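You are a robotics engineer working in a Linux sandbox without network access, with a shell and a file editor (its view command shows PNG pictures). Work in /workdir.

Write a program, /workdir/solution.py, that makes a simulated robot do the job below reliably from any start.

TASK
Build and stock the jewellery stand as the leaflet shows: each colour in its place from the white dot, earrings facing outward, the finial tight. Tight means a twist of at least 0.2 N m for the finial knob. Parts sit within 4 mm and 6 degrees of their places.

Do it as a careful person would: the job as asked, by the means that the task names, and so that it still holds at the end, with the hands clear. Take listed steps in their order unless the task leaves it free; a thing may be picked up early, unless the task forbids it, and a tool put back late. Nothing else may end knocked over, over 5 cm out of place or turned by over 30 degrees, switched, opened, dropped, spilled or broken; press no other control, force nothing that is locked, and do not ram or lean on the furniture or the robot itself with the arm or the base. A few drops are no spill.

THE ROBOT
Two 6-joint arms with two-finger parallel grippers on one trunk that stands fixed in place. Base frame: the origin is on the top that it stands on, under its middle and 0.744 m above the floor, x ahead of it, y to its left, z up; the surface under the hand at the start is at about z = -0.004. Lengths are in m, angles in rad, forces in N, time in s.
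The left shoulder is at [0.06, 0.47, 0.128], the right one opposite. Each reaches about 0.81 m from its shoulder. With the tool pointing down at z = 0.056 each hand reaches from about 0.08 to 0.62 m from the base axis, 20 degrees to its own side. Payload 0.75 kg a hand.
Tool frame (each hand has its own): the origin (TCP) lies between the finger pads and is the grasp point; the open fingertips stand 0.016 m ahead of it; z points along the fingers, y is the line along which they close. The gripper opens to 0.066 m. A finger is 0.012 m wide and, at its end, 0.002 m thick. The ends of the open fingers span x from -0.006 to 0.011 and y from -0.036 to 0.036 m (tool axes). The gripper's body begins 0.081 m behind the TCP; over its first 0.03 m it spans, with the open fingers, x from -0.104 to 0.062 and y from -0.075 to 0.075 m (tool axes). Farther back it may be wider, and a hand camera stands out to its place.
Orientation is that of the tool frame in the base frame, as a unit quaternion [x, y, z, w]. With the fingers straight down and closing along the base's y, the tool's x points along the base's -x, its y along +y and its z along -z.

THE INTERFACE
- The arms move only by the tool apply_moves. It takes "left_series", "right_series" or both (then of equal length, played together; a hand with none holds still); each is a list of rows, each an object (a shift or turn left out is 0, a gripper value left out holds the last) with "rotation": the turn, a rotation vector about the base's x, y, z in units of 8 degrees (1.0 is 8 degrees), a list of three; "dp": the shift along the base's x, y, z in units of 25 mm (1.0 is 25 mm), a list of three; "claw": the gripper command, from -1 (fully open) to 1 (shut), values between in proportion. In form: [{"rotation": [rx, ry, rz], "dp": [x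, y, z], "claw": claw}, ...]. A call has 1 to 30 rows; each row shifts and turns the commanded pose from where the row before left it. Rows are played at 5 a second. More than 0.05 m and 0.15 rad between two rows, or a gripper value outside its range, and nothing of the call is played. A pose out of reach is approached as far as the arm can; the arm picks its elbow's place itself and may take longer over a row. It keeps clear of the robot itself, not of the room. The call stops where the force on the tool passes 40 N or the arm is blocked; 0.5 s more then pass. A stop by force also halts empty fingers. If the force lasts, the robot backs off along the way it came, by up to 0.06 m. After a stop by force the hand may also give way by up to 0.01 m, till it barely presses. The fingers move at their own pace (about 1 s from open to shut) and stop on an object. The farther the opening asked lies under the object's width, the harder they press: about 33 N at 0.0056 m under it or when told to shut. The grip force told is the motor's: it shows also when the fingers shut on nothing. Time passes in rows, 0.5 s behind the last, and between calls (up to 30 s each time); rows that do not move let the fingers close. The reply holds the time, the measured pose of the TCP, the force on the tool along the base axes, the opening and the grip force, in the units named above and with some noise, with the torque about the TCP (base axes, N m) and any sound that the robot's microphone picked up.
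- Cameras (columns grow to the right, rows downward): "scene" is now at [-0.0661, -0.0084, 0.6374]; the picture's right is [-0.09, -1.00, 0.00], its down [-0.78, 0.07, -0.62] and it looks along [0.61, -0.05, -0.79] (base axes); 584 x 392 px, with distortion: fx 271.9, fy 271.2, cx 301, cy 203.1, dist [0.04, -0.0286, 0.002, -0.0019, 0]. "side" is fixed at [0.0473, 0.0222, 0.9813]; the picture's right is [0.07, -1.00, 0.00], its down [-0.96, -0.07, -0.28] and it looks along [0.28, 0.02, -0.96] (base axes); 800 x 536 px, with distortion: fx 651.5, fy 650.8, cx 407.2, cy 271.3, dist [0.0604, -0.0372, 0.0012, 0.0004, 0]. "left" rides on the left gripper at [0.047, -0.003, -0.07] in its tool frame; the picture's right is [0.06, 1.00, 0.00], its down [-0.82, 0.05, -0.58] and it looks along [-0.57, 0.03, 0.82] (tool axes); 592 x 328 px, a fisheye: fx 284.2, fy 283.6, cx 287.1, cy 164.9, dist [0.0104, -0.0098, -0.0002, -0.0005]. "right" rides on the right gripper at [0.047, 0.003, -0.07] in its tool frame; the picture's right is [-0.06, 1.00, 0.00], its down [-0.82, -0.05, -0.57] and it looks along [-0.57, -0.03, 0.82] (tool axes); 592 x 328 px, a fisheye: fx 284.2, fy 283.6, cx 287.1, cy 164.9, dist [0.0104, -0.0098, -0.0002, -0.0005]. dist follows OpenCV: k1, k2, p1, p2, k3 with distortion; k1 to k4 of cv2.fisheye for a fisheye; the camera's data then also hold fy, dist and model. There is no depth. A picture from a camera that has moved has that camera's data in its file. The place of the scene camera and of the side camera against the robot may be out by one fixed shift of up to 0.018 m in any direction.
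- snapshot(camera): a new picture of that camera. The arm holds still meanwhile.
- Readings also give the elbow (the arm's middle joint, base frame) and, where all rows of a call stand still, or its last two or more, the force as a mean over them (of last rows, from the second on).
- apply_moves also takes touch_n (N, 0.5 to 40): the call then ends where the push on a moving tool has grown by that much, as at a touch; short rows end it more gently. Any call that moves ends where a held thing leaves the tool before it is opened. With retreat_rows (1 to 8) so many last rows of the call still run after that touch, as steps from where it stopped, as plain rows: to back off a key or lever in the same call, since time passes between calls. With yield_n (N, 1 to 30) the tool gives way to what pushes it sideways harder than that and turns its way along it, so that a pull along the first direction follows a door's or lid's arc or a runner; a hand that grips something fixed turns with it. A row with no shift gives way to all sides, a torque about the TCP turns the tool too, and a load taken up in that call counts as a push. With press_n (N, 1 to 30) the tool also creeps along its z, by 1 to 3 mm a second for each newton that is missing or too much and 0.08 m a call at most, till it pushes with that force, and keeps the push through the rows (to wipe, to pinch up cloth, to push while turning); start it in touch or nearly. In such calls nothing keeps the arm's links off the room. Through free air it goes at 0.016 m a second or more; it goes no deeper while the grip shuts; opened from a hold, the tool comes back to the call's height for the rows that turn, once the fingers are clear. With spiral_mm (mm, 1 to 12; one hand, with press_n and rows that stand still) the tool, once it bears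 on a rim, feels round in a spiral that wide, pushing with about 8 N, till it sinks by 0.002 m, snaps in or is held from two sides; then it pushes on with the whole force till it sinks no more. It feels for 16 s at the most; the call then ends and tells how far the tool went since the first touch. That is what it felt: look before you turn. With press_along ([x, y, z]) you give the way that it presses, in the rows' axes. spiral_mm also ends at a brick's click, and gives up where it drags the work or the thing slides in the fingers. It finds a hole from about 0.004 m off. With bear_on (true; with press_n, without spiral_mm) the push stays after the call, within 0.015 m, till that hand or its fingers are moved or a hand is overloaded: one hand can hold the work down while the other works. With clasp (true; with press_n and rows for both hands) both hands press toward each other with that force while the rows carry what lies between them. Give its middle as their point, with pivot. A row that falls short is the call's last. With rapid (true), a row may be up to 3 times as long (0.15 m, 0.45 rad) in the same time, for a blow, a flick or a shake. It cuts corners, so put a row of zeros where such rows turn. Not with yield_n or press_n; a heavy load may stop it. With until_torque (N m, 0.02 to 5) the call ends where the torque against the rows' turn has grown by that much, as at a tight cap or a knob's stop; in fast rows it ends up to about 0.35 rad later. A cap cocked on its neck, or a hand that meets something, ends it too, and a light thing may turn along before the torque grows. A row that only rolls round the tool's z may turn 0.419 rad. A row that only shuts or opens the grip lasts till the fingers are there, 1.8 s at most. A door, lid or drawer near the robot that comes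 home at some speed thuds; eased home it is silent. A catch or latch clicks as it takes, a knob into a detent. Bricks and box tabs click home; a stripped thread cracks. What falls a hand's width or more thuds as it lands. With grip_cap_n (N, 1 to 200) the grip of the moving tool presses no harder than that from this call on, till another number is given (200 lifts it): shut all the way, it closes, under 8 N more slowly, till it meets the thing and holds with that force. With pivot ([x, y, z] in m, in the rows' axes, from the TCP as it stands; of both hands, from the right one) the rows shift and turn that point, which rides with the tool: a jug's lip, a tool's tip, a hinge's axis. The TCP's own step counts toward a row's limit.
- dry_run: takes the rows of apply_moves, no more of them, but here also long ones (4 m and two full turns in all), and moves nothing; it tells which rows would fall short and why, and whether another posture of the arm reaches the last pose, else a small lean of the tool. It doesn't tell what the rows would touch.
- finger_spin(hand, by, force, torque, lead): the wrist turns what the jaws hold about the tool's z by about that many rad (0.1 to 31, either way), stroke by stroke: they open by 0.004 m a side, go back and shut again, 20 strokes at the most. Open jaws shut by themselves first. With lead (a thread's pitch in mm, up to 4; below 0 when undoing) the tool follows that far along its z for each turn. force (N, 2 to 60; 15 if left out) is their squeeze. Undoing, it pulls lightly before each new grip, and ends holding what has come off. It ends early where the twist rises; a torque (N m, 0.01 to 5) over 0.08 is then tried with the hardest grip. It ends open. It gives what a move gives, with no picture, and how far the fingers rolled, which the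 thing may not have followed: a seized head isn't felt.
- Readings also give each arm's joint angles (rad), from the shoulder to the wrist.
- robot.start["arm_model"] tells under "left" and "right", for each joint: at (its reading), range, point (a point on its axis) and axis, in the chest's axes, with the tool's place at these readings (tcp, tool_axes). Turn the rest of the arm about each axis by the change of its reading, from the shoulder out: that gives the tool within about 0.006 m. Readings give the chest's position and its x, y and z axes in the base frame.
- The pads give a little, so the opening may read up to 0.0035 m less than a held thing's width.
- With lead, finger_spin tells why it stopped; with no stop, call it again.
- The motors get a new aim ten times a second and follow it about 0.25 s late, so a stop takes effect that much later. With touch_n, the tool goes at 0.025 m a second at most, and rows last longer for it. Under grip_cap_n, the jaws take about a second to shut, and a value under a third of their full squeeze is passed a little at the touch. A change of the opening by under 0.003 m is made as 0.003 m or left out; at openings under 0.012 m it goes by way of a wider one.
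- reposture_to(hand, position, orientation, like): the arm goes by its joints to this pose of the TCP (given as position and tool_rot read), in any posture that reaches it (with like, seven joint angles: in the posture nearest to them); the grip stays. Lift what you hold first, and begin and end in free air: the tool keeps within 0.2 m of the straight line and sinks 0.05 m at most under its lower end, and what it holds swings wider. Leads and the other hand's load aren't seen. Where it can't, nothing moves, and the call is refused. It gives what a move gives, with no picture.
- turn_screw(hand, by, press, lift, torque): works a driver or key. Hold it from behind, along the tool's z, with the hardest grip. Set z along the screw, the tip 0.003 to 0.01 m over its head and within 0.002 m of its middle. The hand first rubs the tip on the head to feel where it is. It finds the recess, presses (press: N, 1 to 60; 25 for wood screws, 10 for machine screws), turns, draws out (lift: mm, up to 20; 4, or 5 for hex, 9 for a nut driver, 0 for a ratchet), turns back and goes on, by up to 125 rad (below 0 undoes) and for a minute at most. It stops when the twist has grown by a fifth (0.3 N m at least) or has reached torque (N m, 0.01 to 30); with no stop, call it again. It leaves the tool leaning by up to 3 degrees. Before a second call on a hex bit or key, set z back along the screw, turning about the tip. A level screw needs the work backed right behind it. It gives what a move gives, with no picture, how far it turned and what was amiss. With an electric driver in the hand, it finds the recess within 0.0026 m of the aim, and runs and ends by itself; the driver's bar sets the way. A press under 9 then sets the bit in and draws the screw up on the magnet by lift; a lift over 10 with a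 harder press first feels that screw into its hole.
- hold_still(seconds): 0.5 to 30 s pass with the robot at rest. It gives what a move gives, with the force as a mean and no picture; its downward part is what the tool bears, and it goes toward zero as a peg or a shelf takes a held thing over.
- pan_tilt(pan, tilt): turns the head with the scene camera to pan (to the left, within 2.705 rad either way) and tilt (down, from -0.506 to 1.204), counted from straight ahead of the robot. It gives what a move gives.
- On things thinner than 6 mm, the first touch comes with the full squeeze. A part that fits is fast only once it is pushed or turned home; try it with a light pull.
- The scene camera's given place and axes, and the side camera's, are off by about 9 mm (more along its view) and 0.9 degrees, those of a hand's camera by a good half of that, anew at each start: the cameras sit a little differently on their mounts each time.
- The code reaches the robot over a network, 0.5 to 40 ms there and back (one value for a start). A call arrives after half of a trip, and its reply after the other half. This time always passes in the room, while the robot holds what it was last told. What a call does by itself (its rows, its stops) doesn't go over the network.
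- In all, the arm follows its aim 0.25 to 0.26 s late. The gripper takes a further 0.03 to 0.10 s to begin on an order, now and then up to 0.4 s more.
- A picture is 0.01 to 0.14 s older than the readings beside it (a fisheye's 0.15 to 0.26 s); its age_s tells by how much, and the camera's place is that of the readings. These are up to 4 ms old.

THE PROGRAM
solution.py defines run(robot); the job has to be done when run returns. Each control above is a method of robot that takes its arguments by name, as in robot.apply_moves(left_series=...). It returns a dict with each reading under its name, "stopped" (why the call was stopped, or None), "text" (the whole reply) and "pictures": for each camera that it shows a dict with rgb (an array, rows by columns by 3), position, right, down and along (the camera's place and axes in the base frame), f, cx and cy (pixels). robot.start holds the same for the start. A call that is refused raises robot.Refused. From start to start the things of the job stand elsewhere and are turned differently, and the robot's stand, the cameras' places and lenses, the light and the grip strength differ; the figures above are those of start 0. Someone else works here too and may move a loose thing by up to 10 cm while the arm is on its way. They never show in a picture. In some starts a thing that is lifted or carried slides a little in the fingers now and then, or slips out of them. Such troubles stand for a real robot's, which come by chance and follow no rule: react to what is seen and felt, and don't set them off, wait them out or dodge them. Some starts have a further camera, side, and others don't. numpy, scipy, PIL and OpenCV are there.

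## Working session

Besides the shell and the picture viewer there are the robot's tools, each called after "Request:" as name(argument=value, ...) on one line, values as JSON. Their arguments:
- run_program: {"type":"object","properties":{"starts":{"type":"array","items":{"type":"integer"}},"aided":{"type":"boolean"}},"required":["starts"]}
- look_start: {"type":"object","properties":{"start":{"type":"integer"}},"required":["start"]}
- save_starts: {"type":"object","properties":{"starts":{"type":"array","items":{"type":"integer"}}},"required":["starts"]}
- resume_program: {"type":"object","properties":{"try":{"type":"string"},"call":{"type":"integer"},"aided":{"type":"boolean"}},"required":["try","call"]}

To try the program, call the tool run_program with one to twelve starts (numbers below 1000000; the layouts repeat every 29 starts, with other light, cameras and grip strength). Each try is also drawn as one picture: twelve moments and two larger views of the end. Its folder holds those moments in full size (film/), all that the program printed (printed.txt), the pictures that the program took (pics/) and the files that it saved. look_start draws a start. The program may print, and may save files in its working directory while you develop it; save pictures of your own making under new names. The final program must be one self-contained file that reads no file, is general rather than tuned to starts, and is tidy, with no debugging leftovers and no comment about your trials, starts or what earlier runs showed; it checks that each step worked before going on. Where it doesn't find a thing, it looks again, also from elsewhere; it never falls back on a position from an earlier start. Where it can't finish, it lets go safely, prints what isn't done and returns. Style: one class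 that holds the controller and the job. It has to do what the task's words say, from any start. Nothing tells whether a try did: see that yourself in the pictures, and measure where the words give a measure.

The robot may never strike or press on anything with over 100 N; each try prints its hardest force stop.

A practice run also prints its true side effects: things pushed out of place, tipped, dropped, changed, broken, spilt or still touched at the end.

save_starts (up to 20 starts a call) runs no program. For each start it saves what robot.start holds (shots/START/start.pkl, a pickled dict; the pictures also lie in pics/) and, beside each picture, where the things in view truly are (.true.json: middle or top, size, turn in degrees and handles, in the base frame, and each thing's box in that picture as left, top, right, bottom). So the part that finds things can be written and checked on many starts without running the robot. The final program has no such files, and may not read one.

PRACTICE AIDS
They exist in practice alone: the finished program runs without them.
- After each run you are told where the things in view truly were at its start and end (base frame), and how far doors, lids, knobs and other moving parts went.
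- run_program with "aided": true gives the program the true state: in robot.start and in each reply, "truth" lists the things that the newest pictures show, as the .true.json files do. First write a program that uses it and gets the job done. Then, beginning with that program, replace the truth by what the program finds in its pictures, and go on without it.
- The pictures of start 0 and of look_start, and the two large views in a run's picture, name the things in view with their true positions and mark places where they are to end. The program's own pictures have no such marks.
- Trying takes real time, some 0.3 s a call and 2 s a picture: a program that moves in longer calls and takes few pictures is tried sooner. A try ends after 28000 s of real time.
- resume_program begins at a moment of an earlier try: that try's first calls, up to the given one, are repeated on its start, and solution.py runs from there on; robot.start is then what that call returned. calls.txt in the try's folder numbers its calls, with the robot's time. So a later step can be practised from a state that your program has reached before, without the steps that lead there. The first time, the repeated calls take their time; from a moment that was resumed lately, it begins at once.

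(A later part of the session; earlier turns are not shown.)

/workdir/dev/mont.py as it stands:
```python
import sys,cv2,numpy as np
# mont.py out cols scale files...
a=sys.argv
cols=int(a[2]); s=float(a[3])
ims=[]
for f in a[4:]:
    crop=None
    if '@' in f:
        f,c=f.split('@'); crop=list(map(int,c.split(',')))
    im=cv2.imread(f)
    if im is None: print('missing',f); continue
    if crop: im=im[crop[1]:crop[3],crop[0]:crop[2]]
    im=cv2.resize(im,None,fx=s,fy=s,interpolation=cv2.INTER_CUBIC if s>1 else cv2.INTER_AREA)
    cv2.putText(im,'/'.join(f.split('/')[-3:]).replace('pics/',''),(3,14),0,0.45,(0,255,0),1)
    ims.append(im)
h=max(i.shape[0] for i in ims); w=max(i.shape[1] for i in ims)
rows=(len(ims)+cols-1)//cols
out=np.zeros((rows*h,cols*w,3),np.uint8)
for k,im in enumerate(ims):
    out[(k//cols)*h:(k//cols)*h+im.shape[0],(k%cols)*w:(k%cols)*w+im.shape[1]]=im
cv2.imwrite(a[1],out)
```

View /tmp/v/a.png

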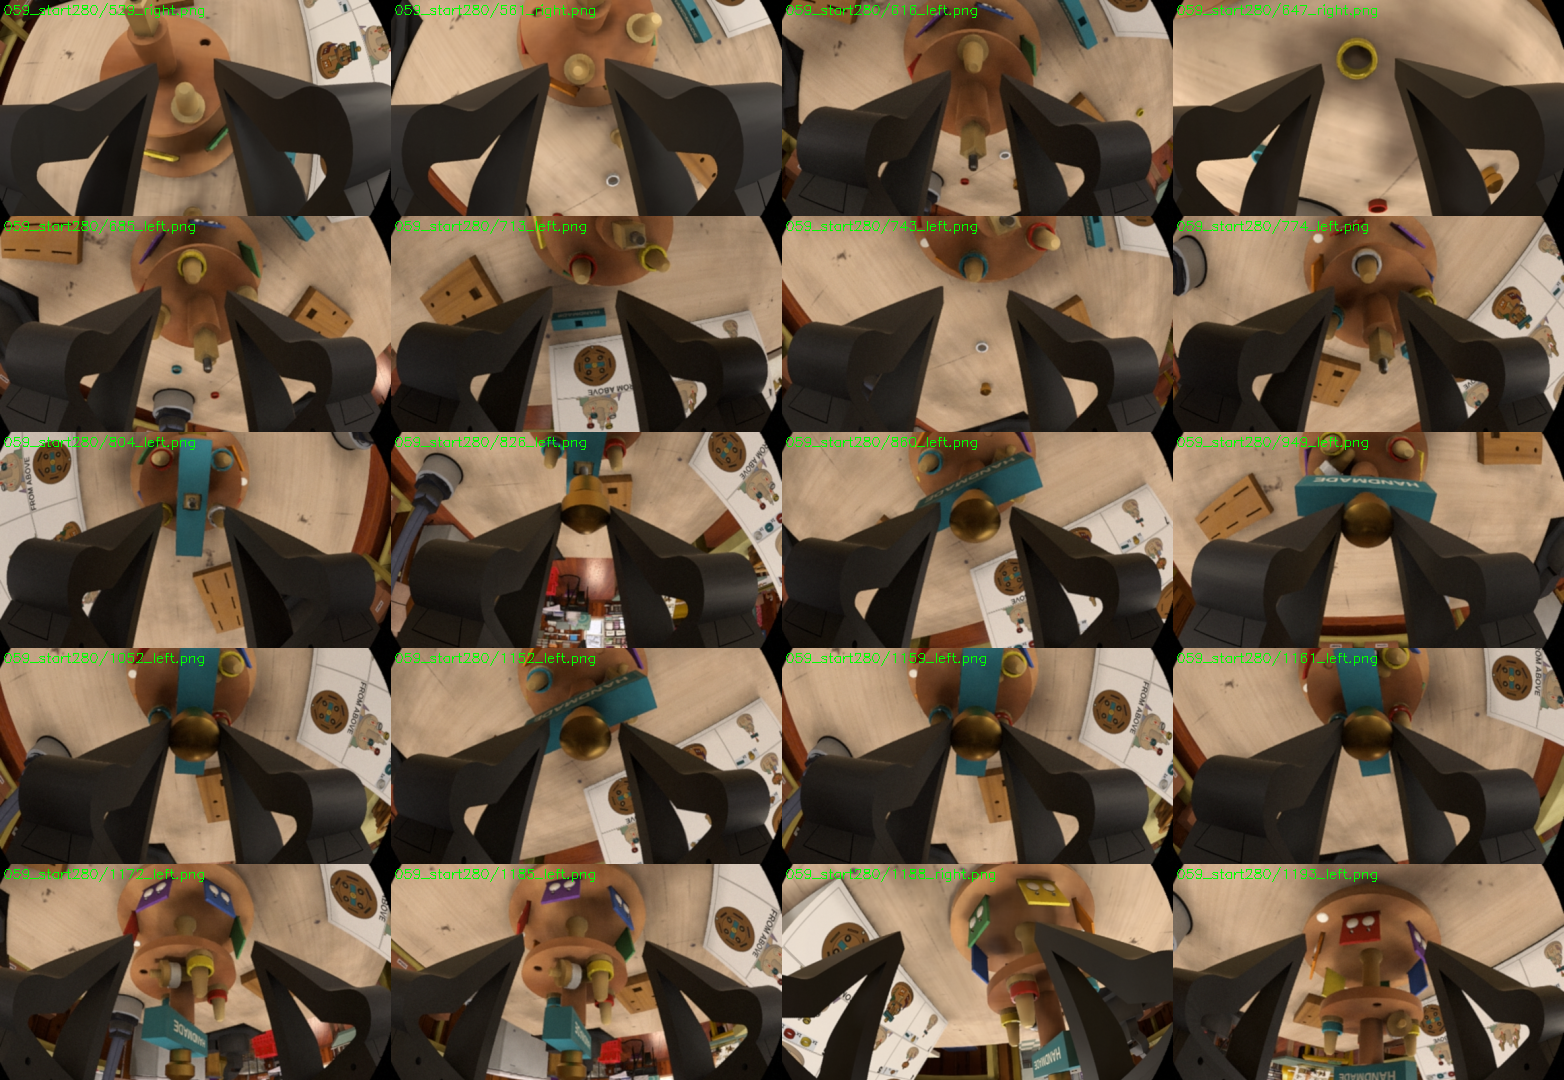

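```bash
cd /workdir; sed -n 1745,2045p solution.py
```

```text
        return thing.parent

    # Fitting a part.

    def height(self, thing, seat):
        return (self.pose(thing) - self.place(seat))[2, 3]

    def sink(self, arm, seat, level, leads):
        """Lowers the held part to a level over its seat. The command leads it by a few mm, so it never presses hard.

        Where the hand stalls and feels no force, it is the joints' friction that holds it."""
        thing, start, stalls, sticks = arm.held, self.pose(arm), 0, 0
        mark = self.height(thing, seat)
        while stalls < len(leads) and sticks < 8:
            before = self.height(thing, seat)
            if before < level:
                return True
            lead = min(leads[stalls] * MM, before + 0.001) + sticks * 0.5 * MM
            self.slide(arm, frame(UP * ((self.pose(arm) - start)[2, 3] - lead)) @ start, 0.003, free=False)
            bending = thing.kind == "card" and arm.force[2] > 5.5
            on_rim = before > seat.depth - 0.005 and arm.force[2] > 7.5
            if self.height(thing, seat) < mark - 0.0008 and not bending and not on_rim:
                mark, stalls, sticks = self.height(thing, seat), 0, sticks // 2
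            elif arm.force[2] > 3.3:
                stalls += 1 + bending
            else:
                sticks += 1
        return False

    def has_caught(self, arm):
        """Tries with a light pull whether the finial's thread has caught: if so, the sign comes along."""
        start = self.pose(arm)
        self.settle(arm, frame(UP * 0.006) @ start)
        lift = self.glimpse(self.snap(arm), self.the("sign"), (2, 2, 4, 1, 1, 2)).twist[2]
        self.slide(arm, start, 0.003, free=False)
        return lift > 0.0025

    def beside(self, arm, tool):
        """A pose next to this one, if there is room, from which the held part does not hide its seat."""
        width = abs(carry(self.grip(arm), arm.held.form.edges[:, :3])[:, 1]).max() + 0.01
        poses = tool @ frame(np.outer([0, -width, width], [0, 1, 0]))
        q = self.joints(arm, poses)
        room = np.minimum(self.room(arm, q, arm.opening, floor=0), 0.2 * slack(q))
        return poses[np.argmax([0.007, *room[1:]])]

    def feel(self, arm, seat, tool):
        """Brings the held part over its seat, finds the opening with light pecks, and lowers it all the way."""
        thing, depth = arm.held, seat.depth * self.scale
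        light, brisk, firm = ((3, 3),) * 3 if thing.kind == "card" else ((4, 4.5), (9, 6), (4, 6, 8))
        home = 0.0037 if thing.kind == "finial" else np.clip(seat.depth / 3, 0.003, 0.006)
        for k, peck in enumerate(PECKS[:5 + 5 * self.setbacks]):
            if k % 5 == 0:
                if k:
                    self.slide(arm, tool(self.rise(thing, seat)))
                    self.slide(arm, self.beside(arm, tool(self.rise(thing, seat))))
                self.check_hold(arm)
                view = self.snap(arm)
                self.doubt(thing, [0.2, 0.1, 0.2, 0.2, 0.7, 0.2])
                least = 0.58 if thing.kind in BLIND_TILT else 0.45
                if self.in_hand(view, arm, least, SLIDE) is False and not self.setbacks:
                    raise RuntimeError("it has shifted in the fingers")
                if self.sight(view, seat.parent) is False and not arm.assured:
                    raise RuntimeError("its place has moved")
                self.slide(arm, tool(self.rise(thing, seat)))
                self.slide(arm, tool(depth + 0.01))
                self.sight(self.snap(arm), seat.parent)
            elif thing.kind not in BLIND_TILT:
                view = self.snap(arm)
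                self.in_hand(view, arm, 0.5, SLIDE)
                self.sight(view, seat.parent)
            self.settle(arm, frame(peck) @ tool(depth + 0.004), 0.003)
            if self.sink(arm, seat, max(depth - 0.004, 0.0012), light):
                self.sink(arm, seat, 0.012, brisk)
                self.sink(arm, seat, 0.0012, firm)
            if self.height(thing, seat) < home or thing.kind == "finial" and self.has_caught(arm):
                return
            self.slide(arm, frame(UP * (depth + 0.006 - self.height(thing, seat))) @ self.pose(arm), 0.005, free=False)
        raise RuntimeError("it does not go in")

    def insert(self, arm, seats):
        """Sets the held part into the first of these seats that the hand can reach, and lets go of it."""
        def tool(height):
            return frame(UP * height) @ self.place(seat) @ twin @ inverse(self.grip(arm))

        thing = arm.held
        twins = turn(2, np.arange(thing.form.folds) * 2 * np.pi / thing.form.folds)
        for seat in seats:
            costs = self.effort(arm, thing, thing.grasp, self.place(seat) @ twins @ inverse(self.grip(arm)),
                                self.rise(thing, seat))
            if costs.min() < np.inf:
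                break
        else:
            raise RuntimeError("the hand cannot bring it there")
        twin, thing.over = twins[costs.argmin()], seat
        with self.above(arm, self.beside(arm, tool(self.rise(thing, seat)))):
            self.feel(arm, seat, tool)
            self.check_hold(arm)
            self.let_go(arm, thing)
            arm.held = None
            self.lodge(thing, seat)
        view = self.snap(arm)
        self.sight(view, seat.parent)
        if not self.measure(view, thing) and not self.is_there(thing):
            self.forget(thing)
            raise RuntimeError("it did not stay in its place")

    def let_go(self, arm, thing):
        self.slide(arm, self.pose(arm), free=False)
        self.fingers(arm, self.gap(thing.grasp))

    # Tightening the finial.

    def turns_along(self, view):
        """Follows the stand by its sign, and tells whether it has turned on the table since the last look."""
        base, sign, near = self.the("base"), self.the("sign"), (2, 2, 0, 0, 0, 5)
        start, offsets, merits = self.pose(base), base.offset @ turn(2, np.arange(12) * -10 * DEG), []
        for k, offset in enumerate(offsets):
            base.offset = offset
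            merits.append(max(self.glimpse(view, sign, near).share, 0.45) - 0.005 * k)
        base.offset = offsets[np.argmax(merits)]
        self.measure(view, sign, 0.45, near)
        return heading((inverse(self.pose(base)) @ start)[:, 0]) > 4 * DEG

    def stroke(self, arm, finial, span, twists):
        """Turns the gripped finial step by step, noting the twists, and tells whether it has become tight.

        Once the twist rises the hand bears down a little, so that the stand does not turn along on the table.
        Where the fingers slip, a brisk swing now and then twists harder than small steps do."""
        start, centre, angle, sunk, lead, turning = self.pose(arm), self.middle(finial), 0, 0, 0.004, False
        while angle < span - 0.01 and sunk < 0.003:
            rising = turning or np.mean(twists[-2:]) > TIGHT / 2
            swing = not turning and min(twists[-8:]) > TIGHT / 2 and len(twists) % 7 == 0
            angle = min(span, angle + (30 if swing else 7.5 if rising else 15) * DEG)
            goal = frame(-UP * (sunk + (lead if rising else 0.002))) @ swung(start, centre, angle)
            if not self.slide(arm, goal, 0.025 if swing else 0.015, free=False):
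                raise RuntimeError("the hand was stopped")
            twists.append(self.reading[arm.name + "_moment"][2])
            sunk = (start - self.pose(arm))[2, 3]
            if rising:
                lead = np.clip(lead + (7 - arm.force[2]) * 0.2 * MM, 0.002, 0.008)
            if rising or twists[-1] > np.median(twists) + 0.045 or angle == span:
                turning = self.turns_along(self.snap(arm))
            if sum(np.array(twists) > TIGHT + min(np.median(twists), 0.07)) > 3:
                return True
        return False

    def crank(self, finial):
        """The arm with which to turn the finial, a deep hold that does not slip so soon, the span of a stroke,
        and the height from which to come down."""
        holds, options = frame(-UP * 0.006) @ self.holds(finial, finial.grasp), []
        for arm, costs in zip(self.arms, self.efforts(finial, self.pose(finial), None)):
            for steps in (3, 6, 10):
                worst = np.max([np.roll(costs, k, 0) for k in range(steps + 1)], 0) + 3 / steps
                options.append((worst.min(), arm, holds.reshape(-1, 4, 4)[worst.argmin()], steps * 15 * DEG))
        cost, arm, hold, span = min(options, key=lambda option: option[0])
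        if cost == np.inf:
            raise RuntimeError("neither hand can turn it")
        return arm, hold, span, self.rise(finial, None) + 0.006

    def tighten(self):
        """Screws the finial down stroke by stroke."""
        finial, twists = self.the("finial"), [0]
        arm, hold, span, rise = self.crank(finial)
        with self.above(arm, raised(self.pose(finial) @ hold, rise), self.gap(finial.grasp)):
            for _ in range(int(12 * 2 * np.pi / span)):
                self.doubt(finial, [0, 0, 0.5, 0, 0, 0])
                self.approach(arm, finial, hold, [0])
                self.fingers(arm, 0)
                try:
                    if self.grips(arm, finial.grasp) and self.stroke(arm, finial, span, twists):
                        break
                finally:
                    self.let_go(arm, finial)
                way_back = swung(self.pose(finial) @ hold, self.middle(finial), np.linspace(span, 0, 20))
                self.follow(arm, self.joints(arm, way_back))
            else:
                raise RuntimeError("it does not become tight")
        self.confirm(self.the("base"))
        if not self.is_there(finial):
            raise RuntimeError("it is no longer on the post")

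    def skew(self, kind):
        """How far a fitted part is turned anticlockwise on the base."""
        return heading((inverse(self.pose(self.the("base"))) @ self.pose(self.the(kind)))[:, 0])

    def square(self):
        """Tightening turns the post, and all that it carries, through their play.

        This turns them back by the finial, with a grip too light to loosen it."""
        finial = self.the("finial")
        arm, hold, span, rise = self.crank(finial)
        hold = turn(2, -span / 2) @ hold
        for allowed, most in ((0.8 * DEG, 3.5 * DEG), (1.2 * DEG, 2 * DEG), (2 * DEG, 2 * DEG)):
            angle = np.clip(0.7 * self.skew("tier") + 0.3 * self.skew("sign"), -most, most)
            if abs(angle) < allowed:
                return
            with self.above(arm, raised(self.pose(finial) @ hold, rise), self.gap(finial.grasp)):
                self.approach(arm, finial, hold, [0])
                self.fingers(arm, finial.grasp.width * self.scale - 0.0016)
                try:
                    self.slide(arm, swung(self.pose(arm), self.middle(finial), angle), free=False)
                finally:
                    self.fingers(arm, self.gap(finial.grasp))
            self.confirm(self.the("base"))
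        if max(abs(self.skew("tier")), abs(self.skew("sign"))) > 5 * DEG:
            raise RuntimeError("it stays askew")

    # The job.

    @property
    def to_do(self):
        return [part for part in PARTS if not any(thing.fitted is part for thing in self.things)]

    def bring(self, arm, seat, stuck=False):
        """Brings the held part to a seat or, if the hand cannot get there, to a halt."""
        if stuck or arm.held.kind == "card" and arm.held.fallen:
            arm = self.hand_over(arm, seat)
        self.insert(arm, [seat] + self.halts(arm.held))

    def fit_next(self):
        """Takes the next part to its seat, by way of a halt if need be.

        A part that is still in a hand may hide the stand from it, so the other hand makes sure where that is."""
        for arm in self.arms:
            if arm.held:
                self.confirm(self.the("base"))
                arm.assured = True
                self.bring(arm, self.task.seat, stuck=True)
        task = self.task
        if not task or not any(thing is task.thing for thing in self.spares(task.part)):
            part, thing = self.pair()
            task = self.task = Record(part=part, thing=thing, seat=self.seat(part))
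        part, thing, seat = task.part, task.thing, task.seat
        if thing.fallen and (norm((self.pose(thing) - self.place(seat)).T[2:]) < [0.2, 0.008]).all():
            self.lodge(thing, seat)
        for _ in range(6):
            if not self.is_there(thing):
                self.forget(thing)
            elif not thing.seat and self.efforts(thing, self.pose(thing), None).min() == np.inf:
                self.nudge(thing)
            if not any(spare is thing for spare in self.spares(part)):
                raise RuntimeError("it cannot be found")
            if thing.seat is not seat:
                arm, grasp, hold, target = self.plan(thing, seat)
                self.pick(arm, thing, grasp, hold)
                self.bring(arm, target)
            if thing.seat is seat:
                thing.fitted, self.task = part, None
                return
        raise RuntimeError("it cannot be brought there")

    def persist(self, step, tries):
        """Runs a step until it has worked."""
        self.setbacks = 0
        while self.setbacks < tries - 1:
            with suppress(RuntimeError):
                return step()
            self.setbacks += 1
        return step()

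    def inspect(self):
        """Looks whether the cards, cones and rings still sit in their places."""
        for thing in self.things[::-1]:
            if thing.fitted and thing.kind in ("card", "cone", "ring"):
                with suppress(RuntimeError):
                    if not self.is_there(thing):
                        self.forget(thing)

    def fit_all(self):
        for _ in range(2 * len(PARTS)):
            if not self.to_do:
                return
            self.persist(self.fit_next, 10)
            if self.setbacks:
                self.inspect()
        raise RuntimeError("the parts do not stay in their places")

    def work(self):
        try:
            self.persist(self.prepare, 3)
            self.fit_all()
            self.persist(self.tighten, 3)
            self.tight = True
            self.persist(self.square, 2)
            self.inspect()
            self.fit_all()
        except (RuntimeError, ValueError, self.robot.Refused) as trouble:
            names = [part.name for part in self.to_do]
            names.append("squaring and checking the stand" if self.tight else "tightening the finial")
            print("Stopped at: %s (%s). Not done: %s." % (names[0], trouble, ", ".join(names)))
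        for arm in self.arms:
            with suppress(RuntimeError):
                if arm.held:
                    rests = frame(), grounded(arm.held.form, self.pose(arm.held))
                    self.insert(arm, [spot for rest in rests for spot in self.spots(arm.held, rest)])
        with suppress(RuntimeError):
            self.park()


def run(robot):
    StandBuilder(robot).work()
```

```bash
cd /workdir/dev; P=../runs/059_start280/pics; python mont.py /tmp/v/a.png 4 0.66 $P/786_left.png $P/790_left.png $P/793_left.png $P/804_left.png $P/807_right.png $P/811_left.png $P/815_left.png $P/819_left.png $P/823_left.png $P/826_left.png $P/835_left.png $P/840_left.png $P/843_left.png $P/856_left.png $P/860_left.png $P/876_left.png $P/880_left.png $P/894_left.png $P/911_left.png $P/928_left.png; grep -n "" ../runs/059_start280/calls.txt | sed -n 735,830p | cut -d: -f2 | tr '\n' ';'
```

```text
735 1352.8 s snapshot;736 1355.1 s apply_moves;737 1356.4 s apply_moves;738 1356.4 s snapshot;739 1358.2 s apply_moves;740 1359.6 s apply_moves;741 1361.1 s apply_moves;742 1362.6 s apply_moves;743 1364.5 s apply_moves;744 1366.1 s apply_moves;745 1367.4 s apply_moves;746 1368.3 s apply_moves;747 1371.5 s apply_moves;748 1371.5 s snapshot;749 1376.5 s apply_moves;750 1381.4 s apply_moves;751 1381.4 s snapshot;752 1387.8 s apply_moves;753 1394.3 s apply_moves;754 1395.7 s apply_moves;755 1395.7 s snapshot;756 1397.7 s apply_moves;757 1399.0 s apply_moves;758 1400.6 s apply_moves;759 1400.6 s snapshot;760 1402.6 s apply_moves;761 1403.9 s apply_moves;762 1405.2 s apply_moves;763 1405.2 s snapshot;764 1406.4 s apply_moves;765 1408.8 s apply_moves;766 1413.5 s apply_moves;767 1413.5 s snapshot;768 1415.8 s apply_moves;769 1417.3 s apply_moves;770 1417.3 s snapshot;771 1419.2 s apply_moves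;772 1420.5 s apply_moves;773 1422.0 s apply_moves;774 1423.6 s apply_moves;775 1425.1 s apply_moves;776 1426.5 s apply_moves;777 1427.8 s apply_moves;778 1429.1 s apply_moves;779 1429.1 s snapshot;780 1430.7 s apply_moves;781 1432.1 s apply_moves;782 1433.0 s apply_moves;783 1435.3 s apply_moves;784 1435.3 s snapshot;785 1440.3 s apply_moves;786 1440.3 s snapshot;787 1443.3 s apply_moves;788 1444.5 s apply_moves;789 1446.2 s apply_moves;790 1447.9 s apply_moves;791 1449.7 s apply_moves;792 1451.4 s apply_moves;793 1453.1 s apply_moves;794 1454.8 s apply_moves;795 1456.6 s apply_moves;796 1458.3 s apply_moves;797 1460.0 s apply_moves;798 1461.8 s apply_moves;799 1461.8 s snapshot;800 1463.4 s apply_moves;801 1464.3 s apply_moves;802 1469.5 s apply_moves;803 1469.5 s snapshot;804 1470.9 s apply_moves;805 1472.2 s apply_moves;806 1473.6 s apply_moves;807 1474.9 s apply_moves;808 1476.0 s apply_moves;809 1477.8 s apply_moves;810 1479.5 s apply_moves;811 1481.2 s apply_moves;812 1482.9 s apply_moves;813 1484.7 s apply_moves;814 1486.4 s apply_moves;815 1488.1 s apply_moves;816 1489.8 s apply_moves;817 1491.6 s apply_moves;818 1493.3 s apply_moves;819 1493.3 s snapshot;820 1494.9 s apply_moves;821 1495.9 s apply_moves;822 1501.0 s apply_moves;823 1501.0 s snapshot;824 1502.4 s apply_moves;825 1503.5 s apply_moves;826 1505.3 s apply_moves;827 1507.0 s apply_moves;828 1508.7 s apply_moves;829 1510.5 s apply_moves;830 1512.2 s apply_moves;
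```

View /tmp/v/a.png

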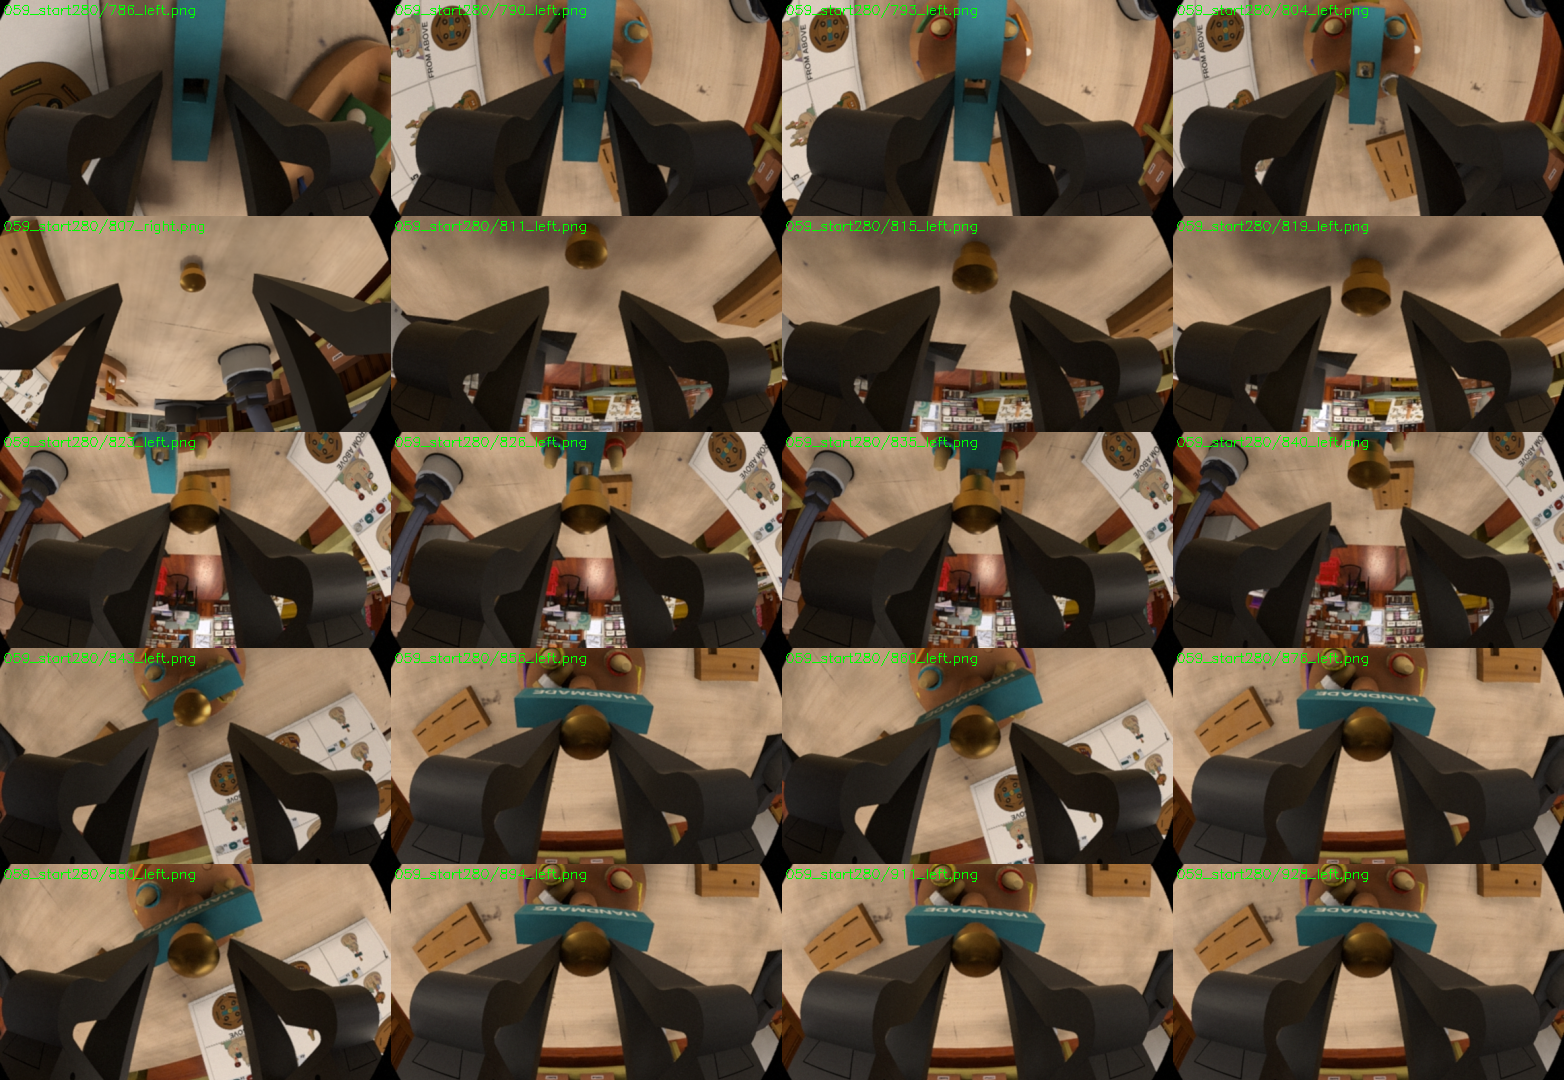

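```bash
cd /workdir; cat runs/059_start280/pics/835_left.json; echo; sed -n 1,146p solution.py; sed -n 636,696p solution.py; sed -n 903,1036p solution.py
```

```text
{"position": [0.3403, 0.1726, 0.2596], "right": [0.983, -0.1798, 0.0376], "down": [-0.1082, -0.4014, 0.9095], "along": [-0.1484, -0.8981, -0.4139], "f": 284.2, "cx": 287.1, "cy": 164.9, "fy": 283.6, "dist": [0.0104, -0.0098, -0.0002, -0.0005], "model": "fisheye", "age_s": 0.232}
"""Builds and stocks the jewellery stand.

The parts are found and measured by fitting the edges of their shapes to camera pictures.
One Kalman filter holds their poses together with the errors of the arms and cameras.
Each part is looked at before it is taken, in the fingers, and again once it is let go.
"""
from contextlib import contextmanager, suppress
from itertools import islice
from types import SimpleNamespace as Record

import cv2
import numpy as np
from scipy.optimize import linear_sum_assignment
from scipy.spatial.distance import cdist
from scipy.spatial.transform import Rotation

MM, DEG = 1e-3, np.pi / 180
UP = np.array([0.0, 0.0, 1.0])


# Poses are 4 x 4 matrices; these helpers take single ones or stacks of them.

def norm(v):
    return np.sqrt(np.einsum("...i,...i", v, v))


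def unit(v):
    return v / (norm(v)[..., None] + 1e-12)


def frame(p=(0, 0, 0), R=np.eye(3)):
    p = np.asarray(p, float)
    M = np.zeros(np.broadcast_shapes(p.shape[:-1], R.shape[:-2]) + (4, 4))
    M[..., :3, :3], M[..., :3, 3], M[..., 3, 3] = R, p, 1
    return M


def turn(axis, angle):
    i, j = (axis + 1) % 3, (axis + 2) % 3
    M = np.zeros(np.shape(angle) + (4, 4)) + np.eye(4)
    M[..., i, i] = M[..., j, j] = np.cos(angle)
    M[..., j, i], M[..., i, j] = np.sin(angle), -np.sin(angle)
    return M


def motion(x):
    """The pose for a shift and a rotation vector, given as six numbers."""
    x = np.array(x, float)
    R = Rotation.from_rotvec(x[..., 3:].reshape(-1, 3)).as_matrix()
    return frame(x[..., :3], R.reshape(x.shape[:-1] + (3, 3)))


def twist(M):
    """The shift and rotation vector of a pose."""
    w = Rotation.from_matrix(M[..., :3, :3].reshape(-1, 3, 3)).as_rotvec()
    return np.concatenate([M[..., :3, 3], w.reshape(M.shape[:-2] + (3,))], -1)


def inverse(M):
    R = np.swapaxes(M[..., :3, :3], -1, -2)
    return frame(-(R @ M[..., :3, 3:])[..., 0], R)


def carry(M, points):
    """Points (n x 3) moved by a pose, or by each pose of a stack."""
    return points @ np.swapaxes(M[..., :3, :3], -1, -2) + M[..., None, :3, 3]


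def heading(v):
    return np.arctan2(v[..., 1], v[..., 0])


def lean(M):
    return np.arccos(np.clip(M[..., 2, 2], -1, 1))


# The arm: waist, shoulder, elbow, forearm roll, wrist pitch and wrist roll.

JOINTS = [0, 1, 3, 4, 5, 6]
UPPER_ARM, CRANK, FOREARM, HAND = 0.30594, 0.1974, 0.3, 0.1998
LOWER = np.array([-1.9, -1.3, 0.5, -2.7, 0.2, -2.95])
UPPER = np.array([1.9, 1.17, 2.95, 2.7, 2.12, 2.95])
WEIGHTS = (0, 0, 8, 8.3, 0, 3.2)
GIVE = np.array([0, 3.4, 1.7, 12, 8, 0]) * 1e-3
FRICTION_LAG = np.array([2.5, 15.5, 7.5, 2, 3.5, 3]) * 1e-3
WIDEST = 0.066
PAD = np.array([4, 0, 10.5]) * MM
HEAD = np.array([-0.1, 0, 0.6])
PARKED = np.array([-0.1, -0.55, 1.7, 0, 1.8, 0])
SHOWING = np.array([1.15, -0.15, 1.35, 0, 1.9, 0])
OFFERING = np.array([1.15, -0.35, 1.95, 0, 0.35, 0])

# Balls (x, y, z, radius in mm) that cover a shut finger and the rest of the hand.
FINGER_BALLS = np.array([[1, 1.2, 13.5, 2], [7.5, 1.2, 13.5, 2], [-1, 3, 6, 3], [8, 3, 6, 3], [-3, 5.5, -3, 5],
                         [8, 6, -3, 5], [-6, 9, -15, 7], [9, 9, -15, 7], [-10, 13, -30, 10], [9, 13, -30, 10],
                         [-16, 16, -50, 14], [13, 16, -50, 14], [-18, 16, -70, 15], [10, 16, -70, 15]]) * MM
HAND_BALLS = np.array([[0, -55, -103, 27], [0, -20, -103, 27], [0, 20, -103, 27], [0, 55, -103, 27],
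                       [50, 0, -79, 14], [40, 0, -100, 15], [-80, 0, -103, 30], [-45, 0, -125, 22],
                       [0, 0, -140, 40], [0, 0, -195, 55]]) * MM


def links(shoulder, q):
    """The frames of the six links for joint angles q; the last one is the tool's."""
    q = np.moveaxis(np.asarray(q, float), -1, 0)
    waist = shoulder @ turn(2, q[0])
    upper = waist @ turn(1, q[1] + CRANK)
    fore = upper @ frame(UP * UPPER_ARM) @ turn(1, q[2] - CRANK)
    wrist = fore @ frame(UP * FOREARM) @ turn(2, q[3])
    hand = wrist @ turn(1, q[4])
    return [waist, upper, fore, wrist, hand, hand @ frame(UP * HAND) @ turn(2, q[5])]


def joints(M):
    """Joint angles for tool poses in the shoulder's axes, elbow up. A pose out of reach gives angles out of range."""
    wrist = M[..., :3, 3] - HAND * M[..., :3, 2]
    d, waist = norm(wrist), heading(wrist)
    slope = np.arccos(wrist[..., 2] / d)
    spare = UPPER_ARM ** 2 - FOREARM ** 2
    upper = slope - np.arccos(np.clip((d * d + spare) / (2 * UPPER_ARM * d), -1, 1)) - CRANK
    fore = slope + np.arccos(np.clip((d * d - spare) / (2 * FOREARM * d), -1, 1))
    R = turn(1, -fore) @ turn(2, -waist) @ M
    roll = np.arctan2(R[..., 2, 1], -R[..., 2, 0])
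    return np.stack([waist, upper, fore - upper, heading(R[..., :3, 2]), lean(R), roll], -1)


def slack(q):
    """How far the joints are from the nearest limit."""
    return np.minimum(q - LOWER, UPPER - q).min(-1)


def droop(q):
    """How far the joints give way under the arm's weight."""
    frames = links(np.eye(4), q[..., None, :] + np.eye(7, 6, -1) * 1e-4)
    energy = sum(weight * M[..., 2, 3] for weight, M in zip(WEIGHTS, frames))
    return GIVE * (energy[..., :1] - energy[..., 1:]) / 1e-4


def approaches(tilts, ways=range(0, 360, 15)):
    """Tool orientations: fingers down, turned several ways, and tilted about the closing line (degrees)."""
    return turn(2, np.array(ways) * DEG)[:, None] @ turn(1, np.pi + np.array(tilts) * DEG)


def swung(tool, centre, angles):
    """A tool pose turned clockwise about the upright through a point."""
    return frame(centre) @ turn(2, -np.asarray(angles)) @ frame(-centre) @ tool

CARD_COLOURS = {"green": (75, 130, 50), "blue": (45, 85, 150), "purple": (105, 50, 130),
                "yellow": (205, 165, 30), "orange": (210, 105, 25), "red": (175, 35, 35)}
RING_COLOURS = ("yellow", "red", "teal", "white")


def grasp(height, width, tilts, ways=range(0, 360, 15), corner=0, edgewise=False):
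    """A way to hold a part: the height and its width there (mm), and the tool's orientations (degrees).

    With corner, tilted fingers hold it higher up, so that their corners reach no lower than upright ones.
    Edgewise, the very fingertips lift a card that lies flat, with too little force to bend it."""
    turns = approaches(sorted({sign * tilt for tilt in tilts for sign in (-1, 1)}), ways)
    heights = height + corner * abs(turns[..., 2, :1] * turns[..., 2, 2:3])
    pads = frame((UP * heights - 4.5 * edgewise * turns[..., :3, 2]) * MM) @ turns
    return Record(height=height * MM, width=width * MM, pads=pads, edgewise=edgewise, round=len(ways) > 4)


GRASPS = {"card": [grasp(56.5, 3, range(0, 61, 10), (0, 180), corner=4.8),
                   *(grasp(height, 40, (80, 90, 100), (90, 270), edgewise=True) for height in (30, 20, 40, 10, 50))],
          "post": [grasp(158, 12.2, range(0, 131, 10), range(0, 360, 90))],
          "tier": [grasp(50, 26, range(0, 91, 10))],
          "cone": [grasp(29, 14.8, range(0, 111, 10)), grasp(13, 24.9, range(120, 161, 10)),
                   grasp(3, 7.6, range(100, 161, 10))],
          "ring": [grasp(8.5, 23.3, range(0, 81, 10))],
          "sign": [grasp(16, 22, range(0, 81, 10), (0, 180))],
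          "finial": [grasp(21, 26.8, range(0, 161, 10))]}
PECKS = np.array([(0, 0, 0)] + [0.55 * MM * np.sqrt(k) * turn(2, 2.4 * k)[:3, 0] for k in range(14)])
CLEAR = 0.013
MEETING = (0.25, 0, 0.3)

# The sign of the hand's tilt at which its camera does not show a long part's foot.
BLIND_TILT = {"card": 1, "post": -1}


def part(kind, colour, parent, angle, radius, height, depth):
    """A part: its kind and colour, what it sits on, its place there (degrees, mm), and how deep it goes in."""
    place = turn(2, angle * DEG) @ frame((radius * MM, 0, height * MM)) @ turn(2, 90 * DEG * (kind == "card"))
    return Record(kind=kind, colour=colour, parent=parent, place=place, depth=depth * MM,
                  name=colour + " " + kind if colour else kind)


SLOTS, PEGS = (60, 120, 180, 0, 300, 240), (135, 45, 315, 225)
PARTS = [*(part("card", colour, "base", a, 71.9, 10.2, 15) for colour, a in zip(CARD_COLOURS, SLOTS)),
         part("post", None, "base", 0, 0, 6.5, 18),
         part("tier", None, "post", 0, 0, 102.6, 88.4),
         *(part("cone", None, "tier", a, 43.9, 1.8, 10) for a in PEGS),
         *(part("ring", colour, "tier", a, 43.9, 17.8, 34) for colour, a in zip(RING_COLOURS, PEGS)),
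         part("sign", None, "post", 0, 0, 165.2, 26),
         part("finial", None, "post", 0, 0, 196, 4.8)]

# The twist (N m) that the finial must take beyond the wrist's friction.
TIGHT = 0.22

# How far (mm, degrees) a thing may have been nudged on the table, have slid in the fingers, or sit off its seat.
NUDGE, SLIDE = (5, 5, 0, 0, 0, 6), (3, 0.2, 3, 1, 8, 1)
PLAY = {**dict.fromkeys(GRASPS, (0.5, 0.5, 0.5, 0.5, 0.5, 1)), "card": (0.6, 0.5, 0.4, 2.5, 0.7, 1),
        "ring": (0.9, 0.9, 0.5, 1, 1, 0), "finial": (0.7, 0.7, 2, 0.5, 0.5, 0)}


class StandBuilder:
    """The controller and the job. A step that cannot be done raises RuntimeError, and is tried anew."""


    # Moving the arms.

    def balls(self, arm, q, gap):
        """Centres and radii of balls that cover an arm, and what it holds, at joint readings q."""
        _, upper, fore, _, _, tool = self.links(arm, q)
        finger = FINGER_BALLS + [0, gap / 2, 0, 0]
        hand = np.vstack([finger, finger * [1, -1, 1, 1], HAND_BALLS])
        if arm.held:
            edges = arm.held.form.edges
            points = carry(self.grip(arm), edges[::1 + len(edges) // 30, :3] * self.scale)
            hand = np.vstack([hand, np.c_[points, np.zeros(len(points))]])
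        along = np.outer([0.05, 0.11, 0.17, 0.23, 0.29], UP)
        centres = [carry(tool, hand[:, :3]), carry(fore, along), carry(upper, along[2:])]
        return np.concatenate(centres, -2), np.r_[hand[:, 3], [0.06] * 8]

    def room(self, arm, q, gap, ignore=(), floor=0.03, enough=0.04):
        """The free distance round an arm for each row of joint readings, up to enough.

        Furniture may stand beyond the farthest part, so the room ends there."""
        centres, radii = self.balls(arm, q, gap)
        poses = [self.pose(thing) for thing in self.things]
        far = max([0.65] + [M[0, 3] + 0.09 for thing, M in zip(self.things, poses) if thing.kind in GRASPS])
        free = centres[..., 2] - radii - self.pose(self.table)[2, 3]
        free = np.minimum(free - np.where(free > 0, floor, 0.03), far - centres[..., 0] - radii).clip(None, enough)
        for thing, M in zip(self.things, poses):
            if thing is not arm.held and all(thing is not t for t in ignore):
                form = thing.form
                near = norm(centres - M[:3, 3] - M[:3, 2] * form.height / 2) - radii < \
                    np.hypot(form.radius, form.height / 2) + enough
                near[..., -3:] &= thing.kind != "pedestal"
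                points = carry(inverse(M), centres[near]) / self.scale
                gaps = distance(form.solids, points) * self.scale - np.broadcast_to(radii, near.shape)[near]
                free[near] = np.minimum(free[near], gaps)
        others, sizes = self.balls(self.other(arm), self.other(arm).waits, WIDEST)
        gaps = cdist(centres.reshape(-1, 3), [HEAD, *others[sizes > 0.012]]) - [0.2, *sizes[sizes > 0.012]]
        return np.minimum(free, gaps.min(1).reshape(free.shape) - radii).min(-1)

    def other(self, arm):
        return self.arms[arm is self.arms[0]]

    def grip(self, arm):
        """The pose of the held thing in the tool's axes."""
        return inverse(self.pose(arm)) @ self.pose(arm.held)

    def play(self, arm, commands, gap=None, **options):
        """Commands a list of joint angles, a row each. Tells whether the call ran to its end."""
        poses = links(arm.shoulder, np.vstack([arm.command, *commands]))[-1]
        shifts, turns = np.diff(poses[:, :3, 3], axis=0), twist(poses[1:] @ inverse(poses[:-1]))[:, 3:]
        rows = []
        for shift, rotation in zip(shifts.round(8), turns.round(8)):
            n = int(max(norm(shift) / 0.049, norm(rotation) / 0.148)) + 1
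            rows += [{"dp": list(shift / n / 0.025), "rotation": list(rotation / n / (8 * DEG))} for _ in range(n)]
        if gap is not None:
            rows[0]["claw"] = float(np.clip(1 - 2 * gap / WIDEST, -1, 1))
        for first in range(0, len(rows), 30):
            self.take(self.robot.apply_moves(**{arm.name + "_series": rows[first:first + 30]}, **options))
            if self.reading["stopped"] or "out of reach" in self.reading["text"]:
                arm.command, arm.unsure = arm.q - droop(arm.q), 1
                self.check_hold(arm)
                return False
        arm.command = np.array(commands[-1])
        return True

    def take(self, reading):
        self.reading = reading
        for arm in self.arms:
            self.read(arm)

    def follow(self, arm, path, gap=None, free=True, **options):
        """Moves through a list of joint readings, allowing for the joints' droop and friction."""
        commands, last, lag = [], arm.q, 0
        for q in path:
            lag, last = np.clip(lag + (q - last) / 0.0015, -1, 1), q
            commands.append(q - droop(q) + lag * FRICTION_LAG)
        arrived = self.play(arm, commands + commands[-1:] * 3, gap, **options)
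        if arrived and free and arm.force[2] < 8:
            arm.command += arm.unsure * (arm.q - path[-1])
            arm.unsure = max(0.3, arm.unsure * 0.7)
        return arrived

    def straight(self, arm, start, goal, step):
        """Joint readings along a straight way of the tool between two poses."""
        move = twist(inverse(start) @ goal)
        count = int(max(norm(move[:3]), 0.15 * norm(move[3:])) / step) + 1
        return self.joints(arm, start @ motion(np.outer(np.arange(1, count + 1) / count, move)))

    def slide(self, arm, goal, step=0.01, **options):
        """Moves the tool straight to a pose."""
        path = self.straight(arm, self.pose(arm), goal, step)
        if slack(path).min() < -0.1:
            raise RuntimeError("the " + arm.name + " arm cannot reach")
        return self.follow(arm, path, **options)

    def spaced(self, arm, stops, step=0.04):
        """Joint angles along straight runs between stops, about step apart at the tool."""
        path = []
        for a, b in zip(stops, stops[1:]):
            poses = links(arm.shoulder, np.linspace(a, b, 7))[-1]
            moves = 6 * twist(inverse(poses[:-1]) @ poses[1:])
            count = max(norm(moves[:, :3]).max(), 0.29 * norm(moves[:, 3:]).max(), 0.2 * abs(b - a).max()) / step
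            path += list(np.linspace(a, b, int(count) + 2)[1:])

    def travel(self, arm, goal, gap=None):
        """Goes through free air to the joint readings goal."""
        if self.active not in (None, arm):
            self.park()
        gap = None if arm.held else gap
        self.active, widest = arm, max(arm.opening, gap or 0)
        ends = np.array([arm.q, goal])
        tips, rooms = self.links(arm, ends)[-1][:, :3, 3], self.room(arm, ends, widest)

        def is_free(a, b):
            run = self.spaced(arm, [a, b], 0.025)
            away = norm(self.links(arm, run)[-1][:, None, :3, 3] - tips)
            return (self.room(arm, run, widest) > np.minimum(0.035, (rooms - 0.004 + 0.15 * away).min(1))).all()

        bends = ends
        for attempt in range(1, 400):
            if is_free(*bends):
                break
            detour = ends + self.rng.normal(size=(2, 6)) * 0.3 * (attempt > 6)
            detour[:, 1] -= 0.1 * (attempt % 7)
            bends = [new if is_free(end, new) else old for end, old, new in zip(ends, bends, detour.clip(LOWER, UPPER))]
        else:
            raise RuntimeError("no free way for the " + arm.name + " arm")
        bends = [bend for bend, end in zip(bends, ends) if (bend != end).any()]
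        *path, before, _ = arm.q, *self.spaced(arm, [arm.q, *bends, goal])
        if not self.follow(arm, path[1:] + [goal + (before - goal) * rest for rest in (1, 0.4, 0.1, 0)], gap):
            raise RuntimeError("the " + arm.name + " arm was stopped on its way")

    def park(self):
        """One arm works at a time, while the other waits."""
```

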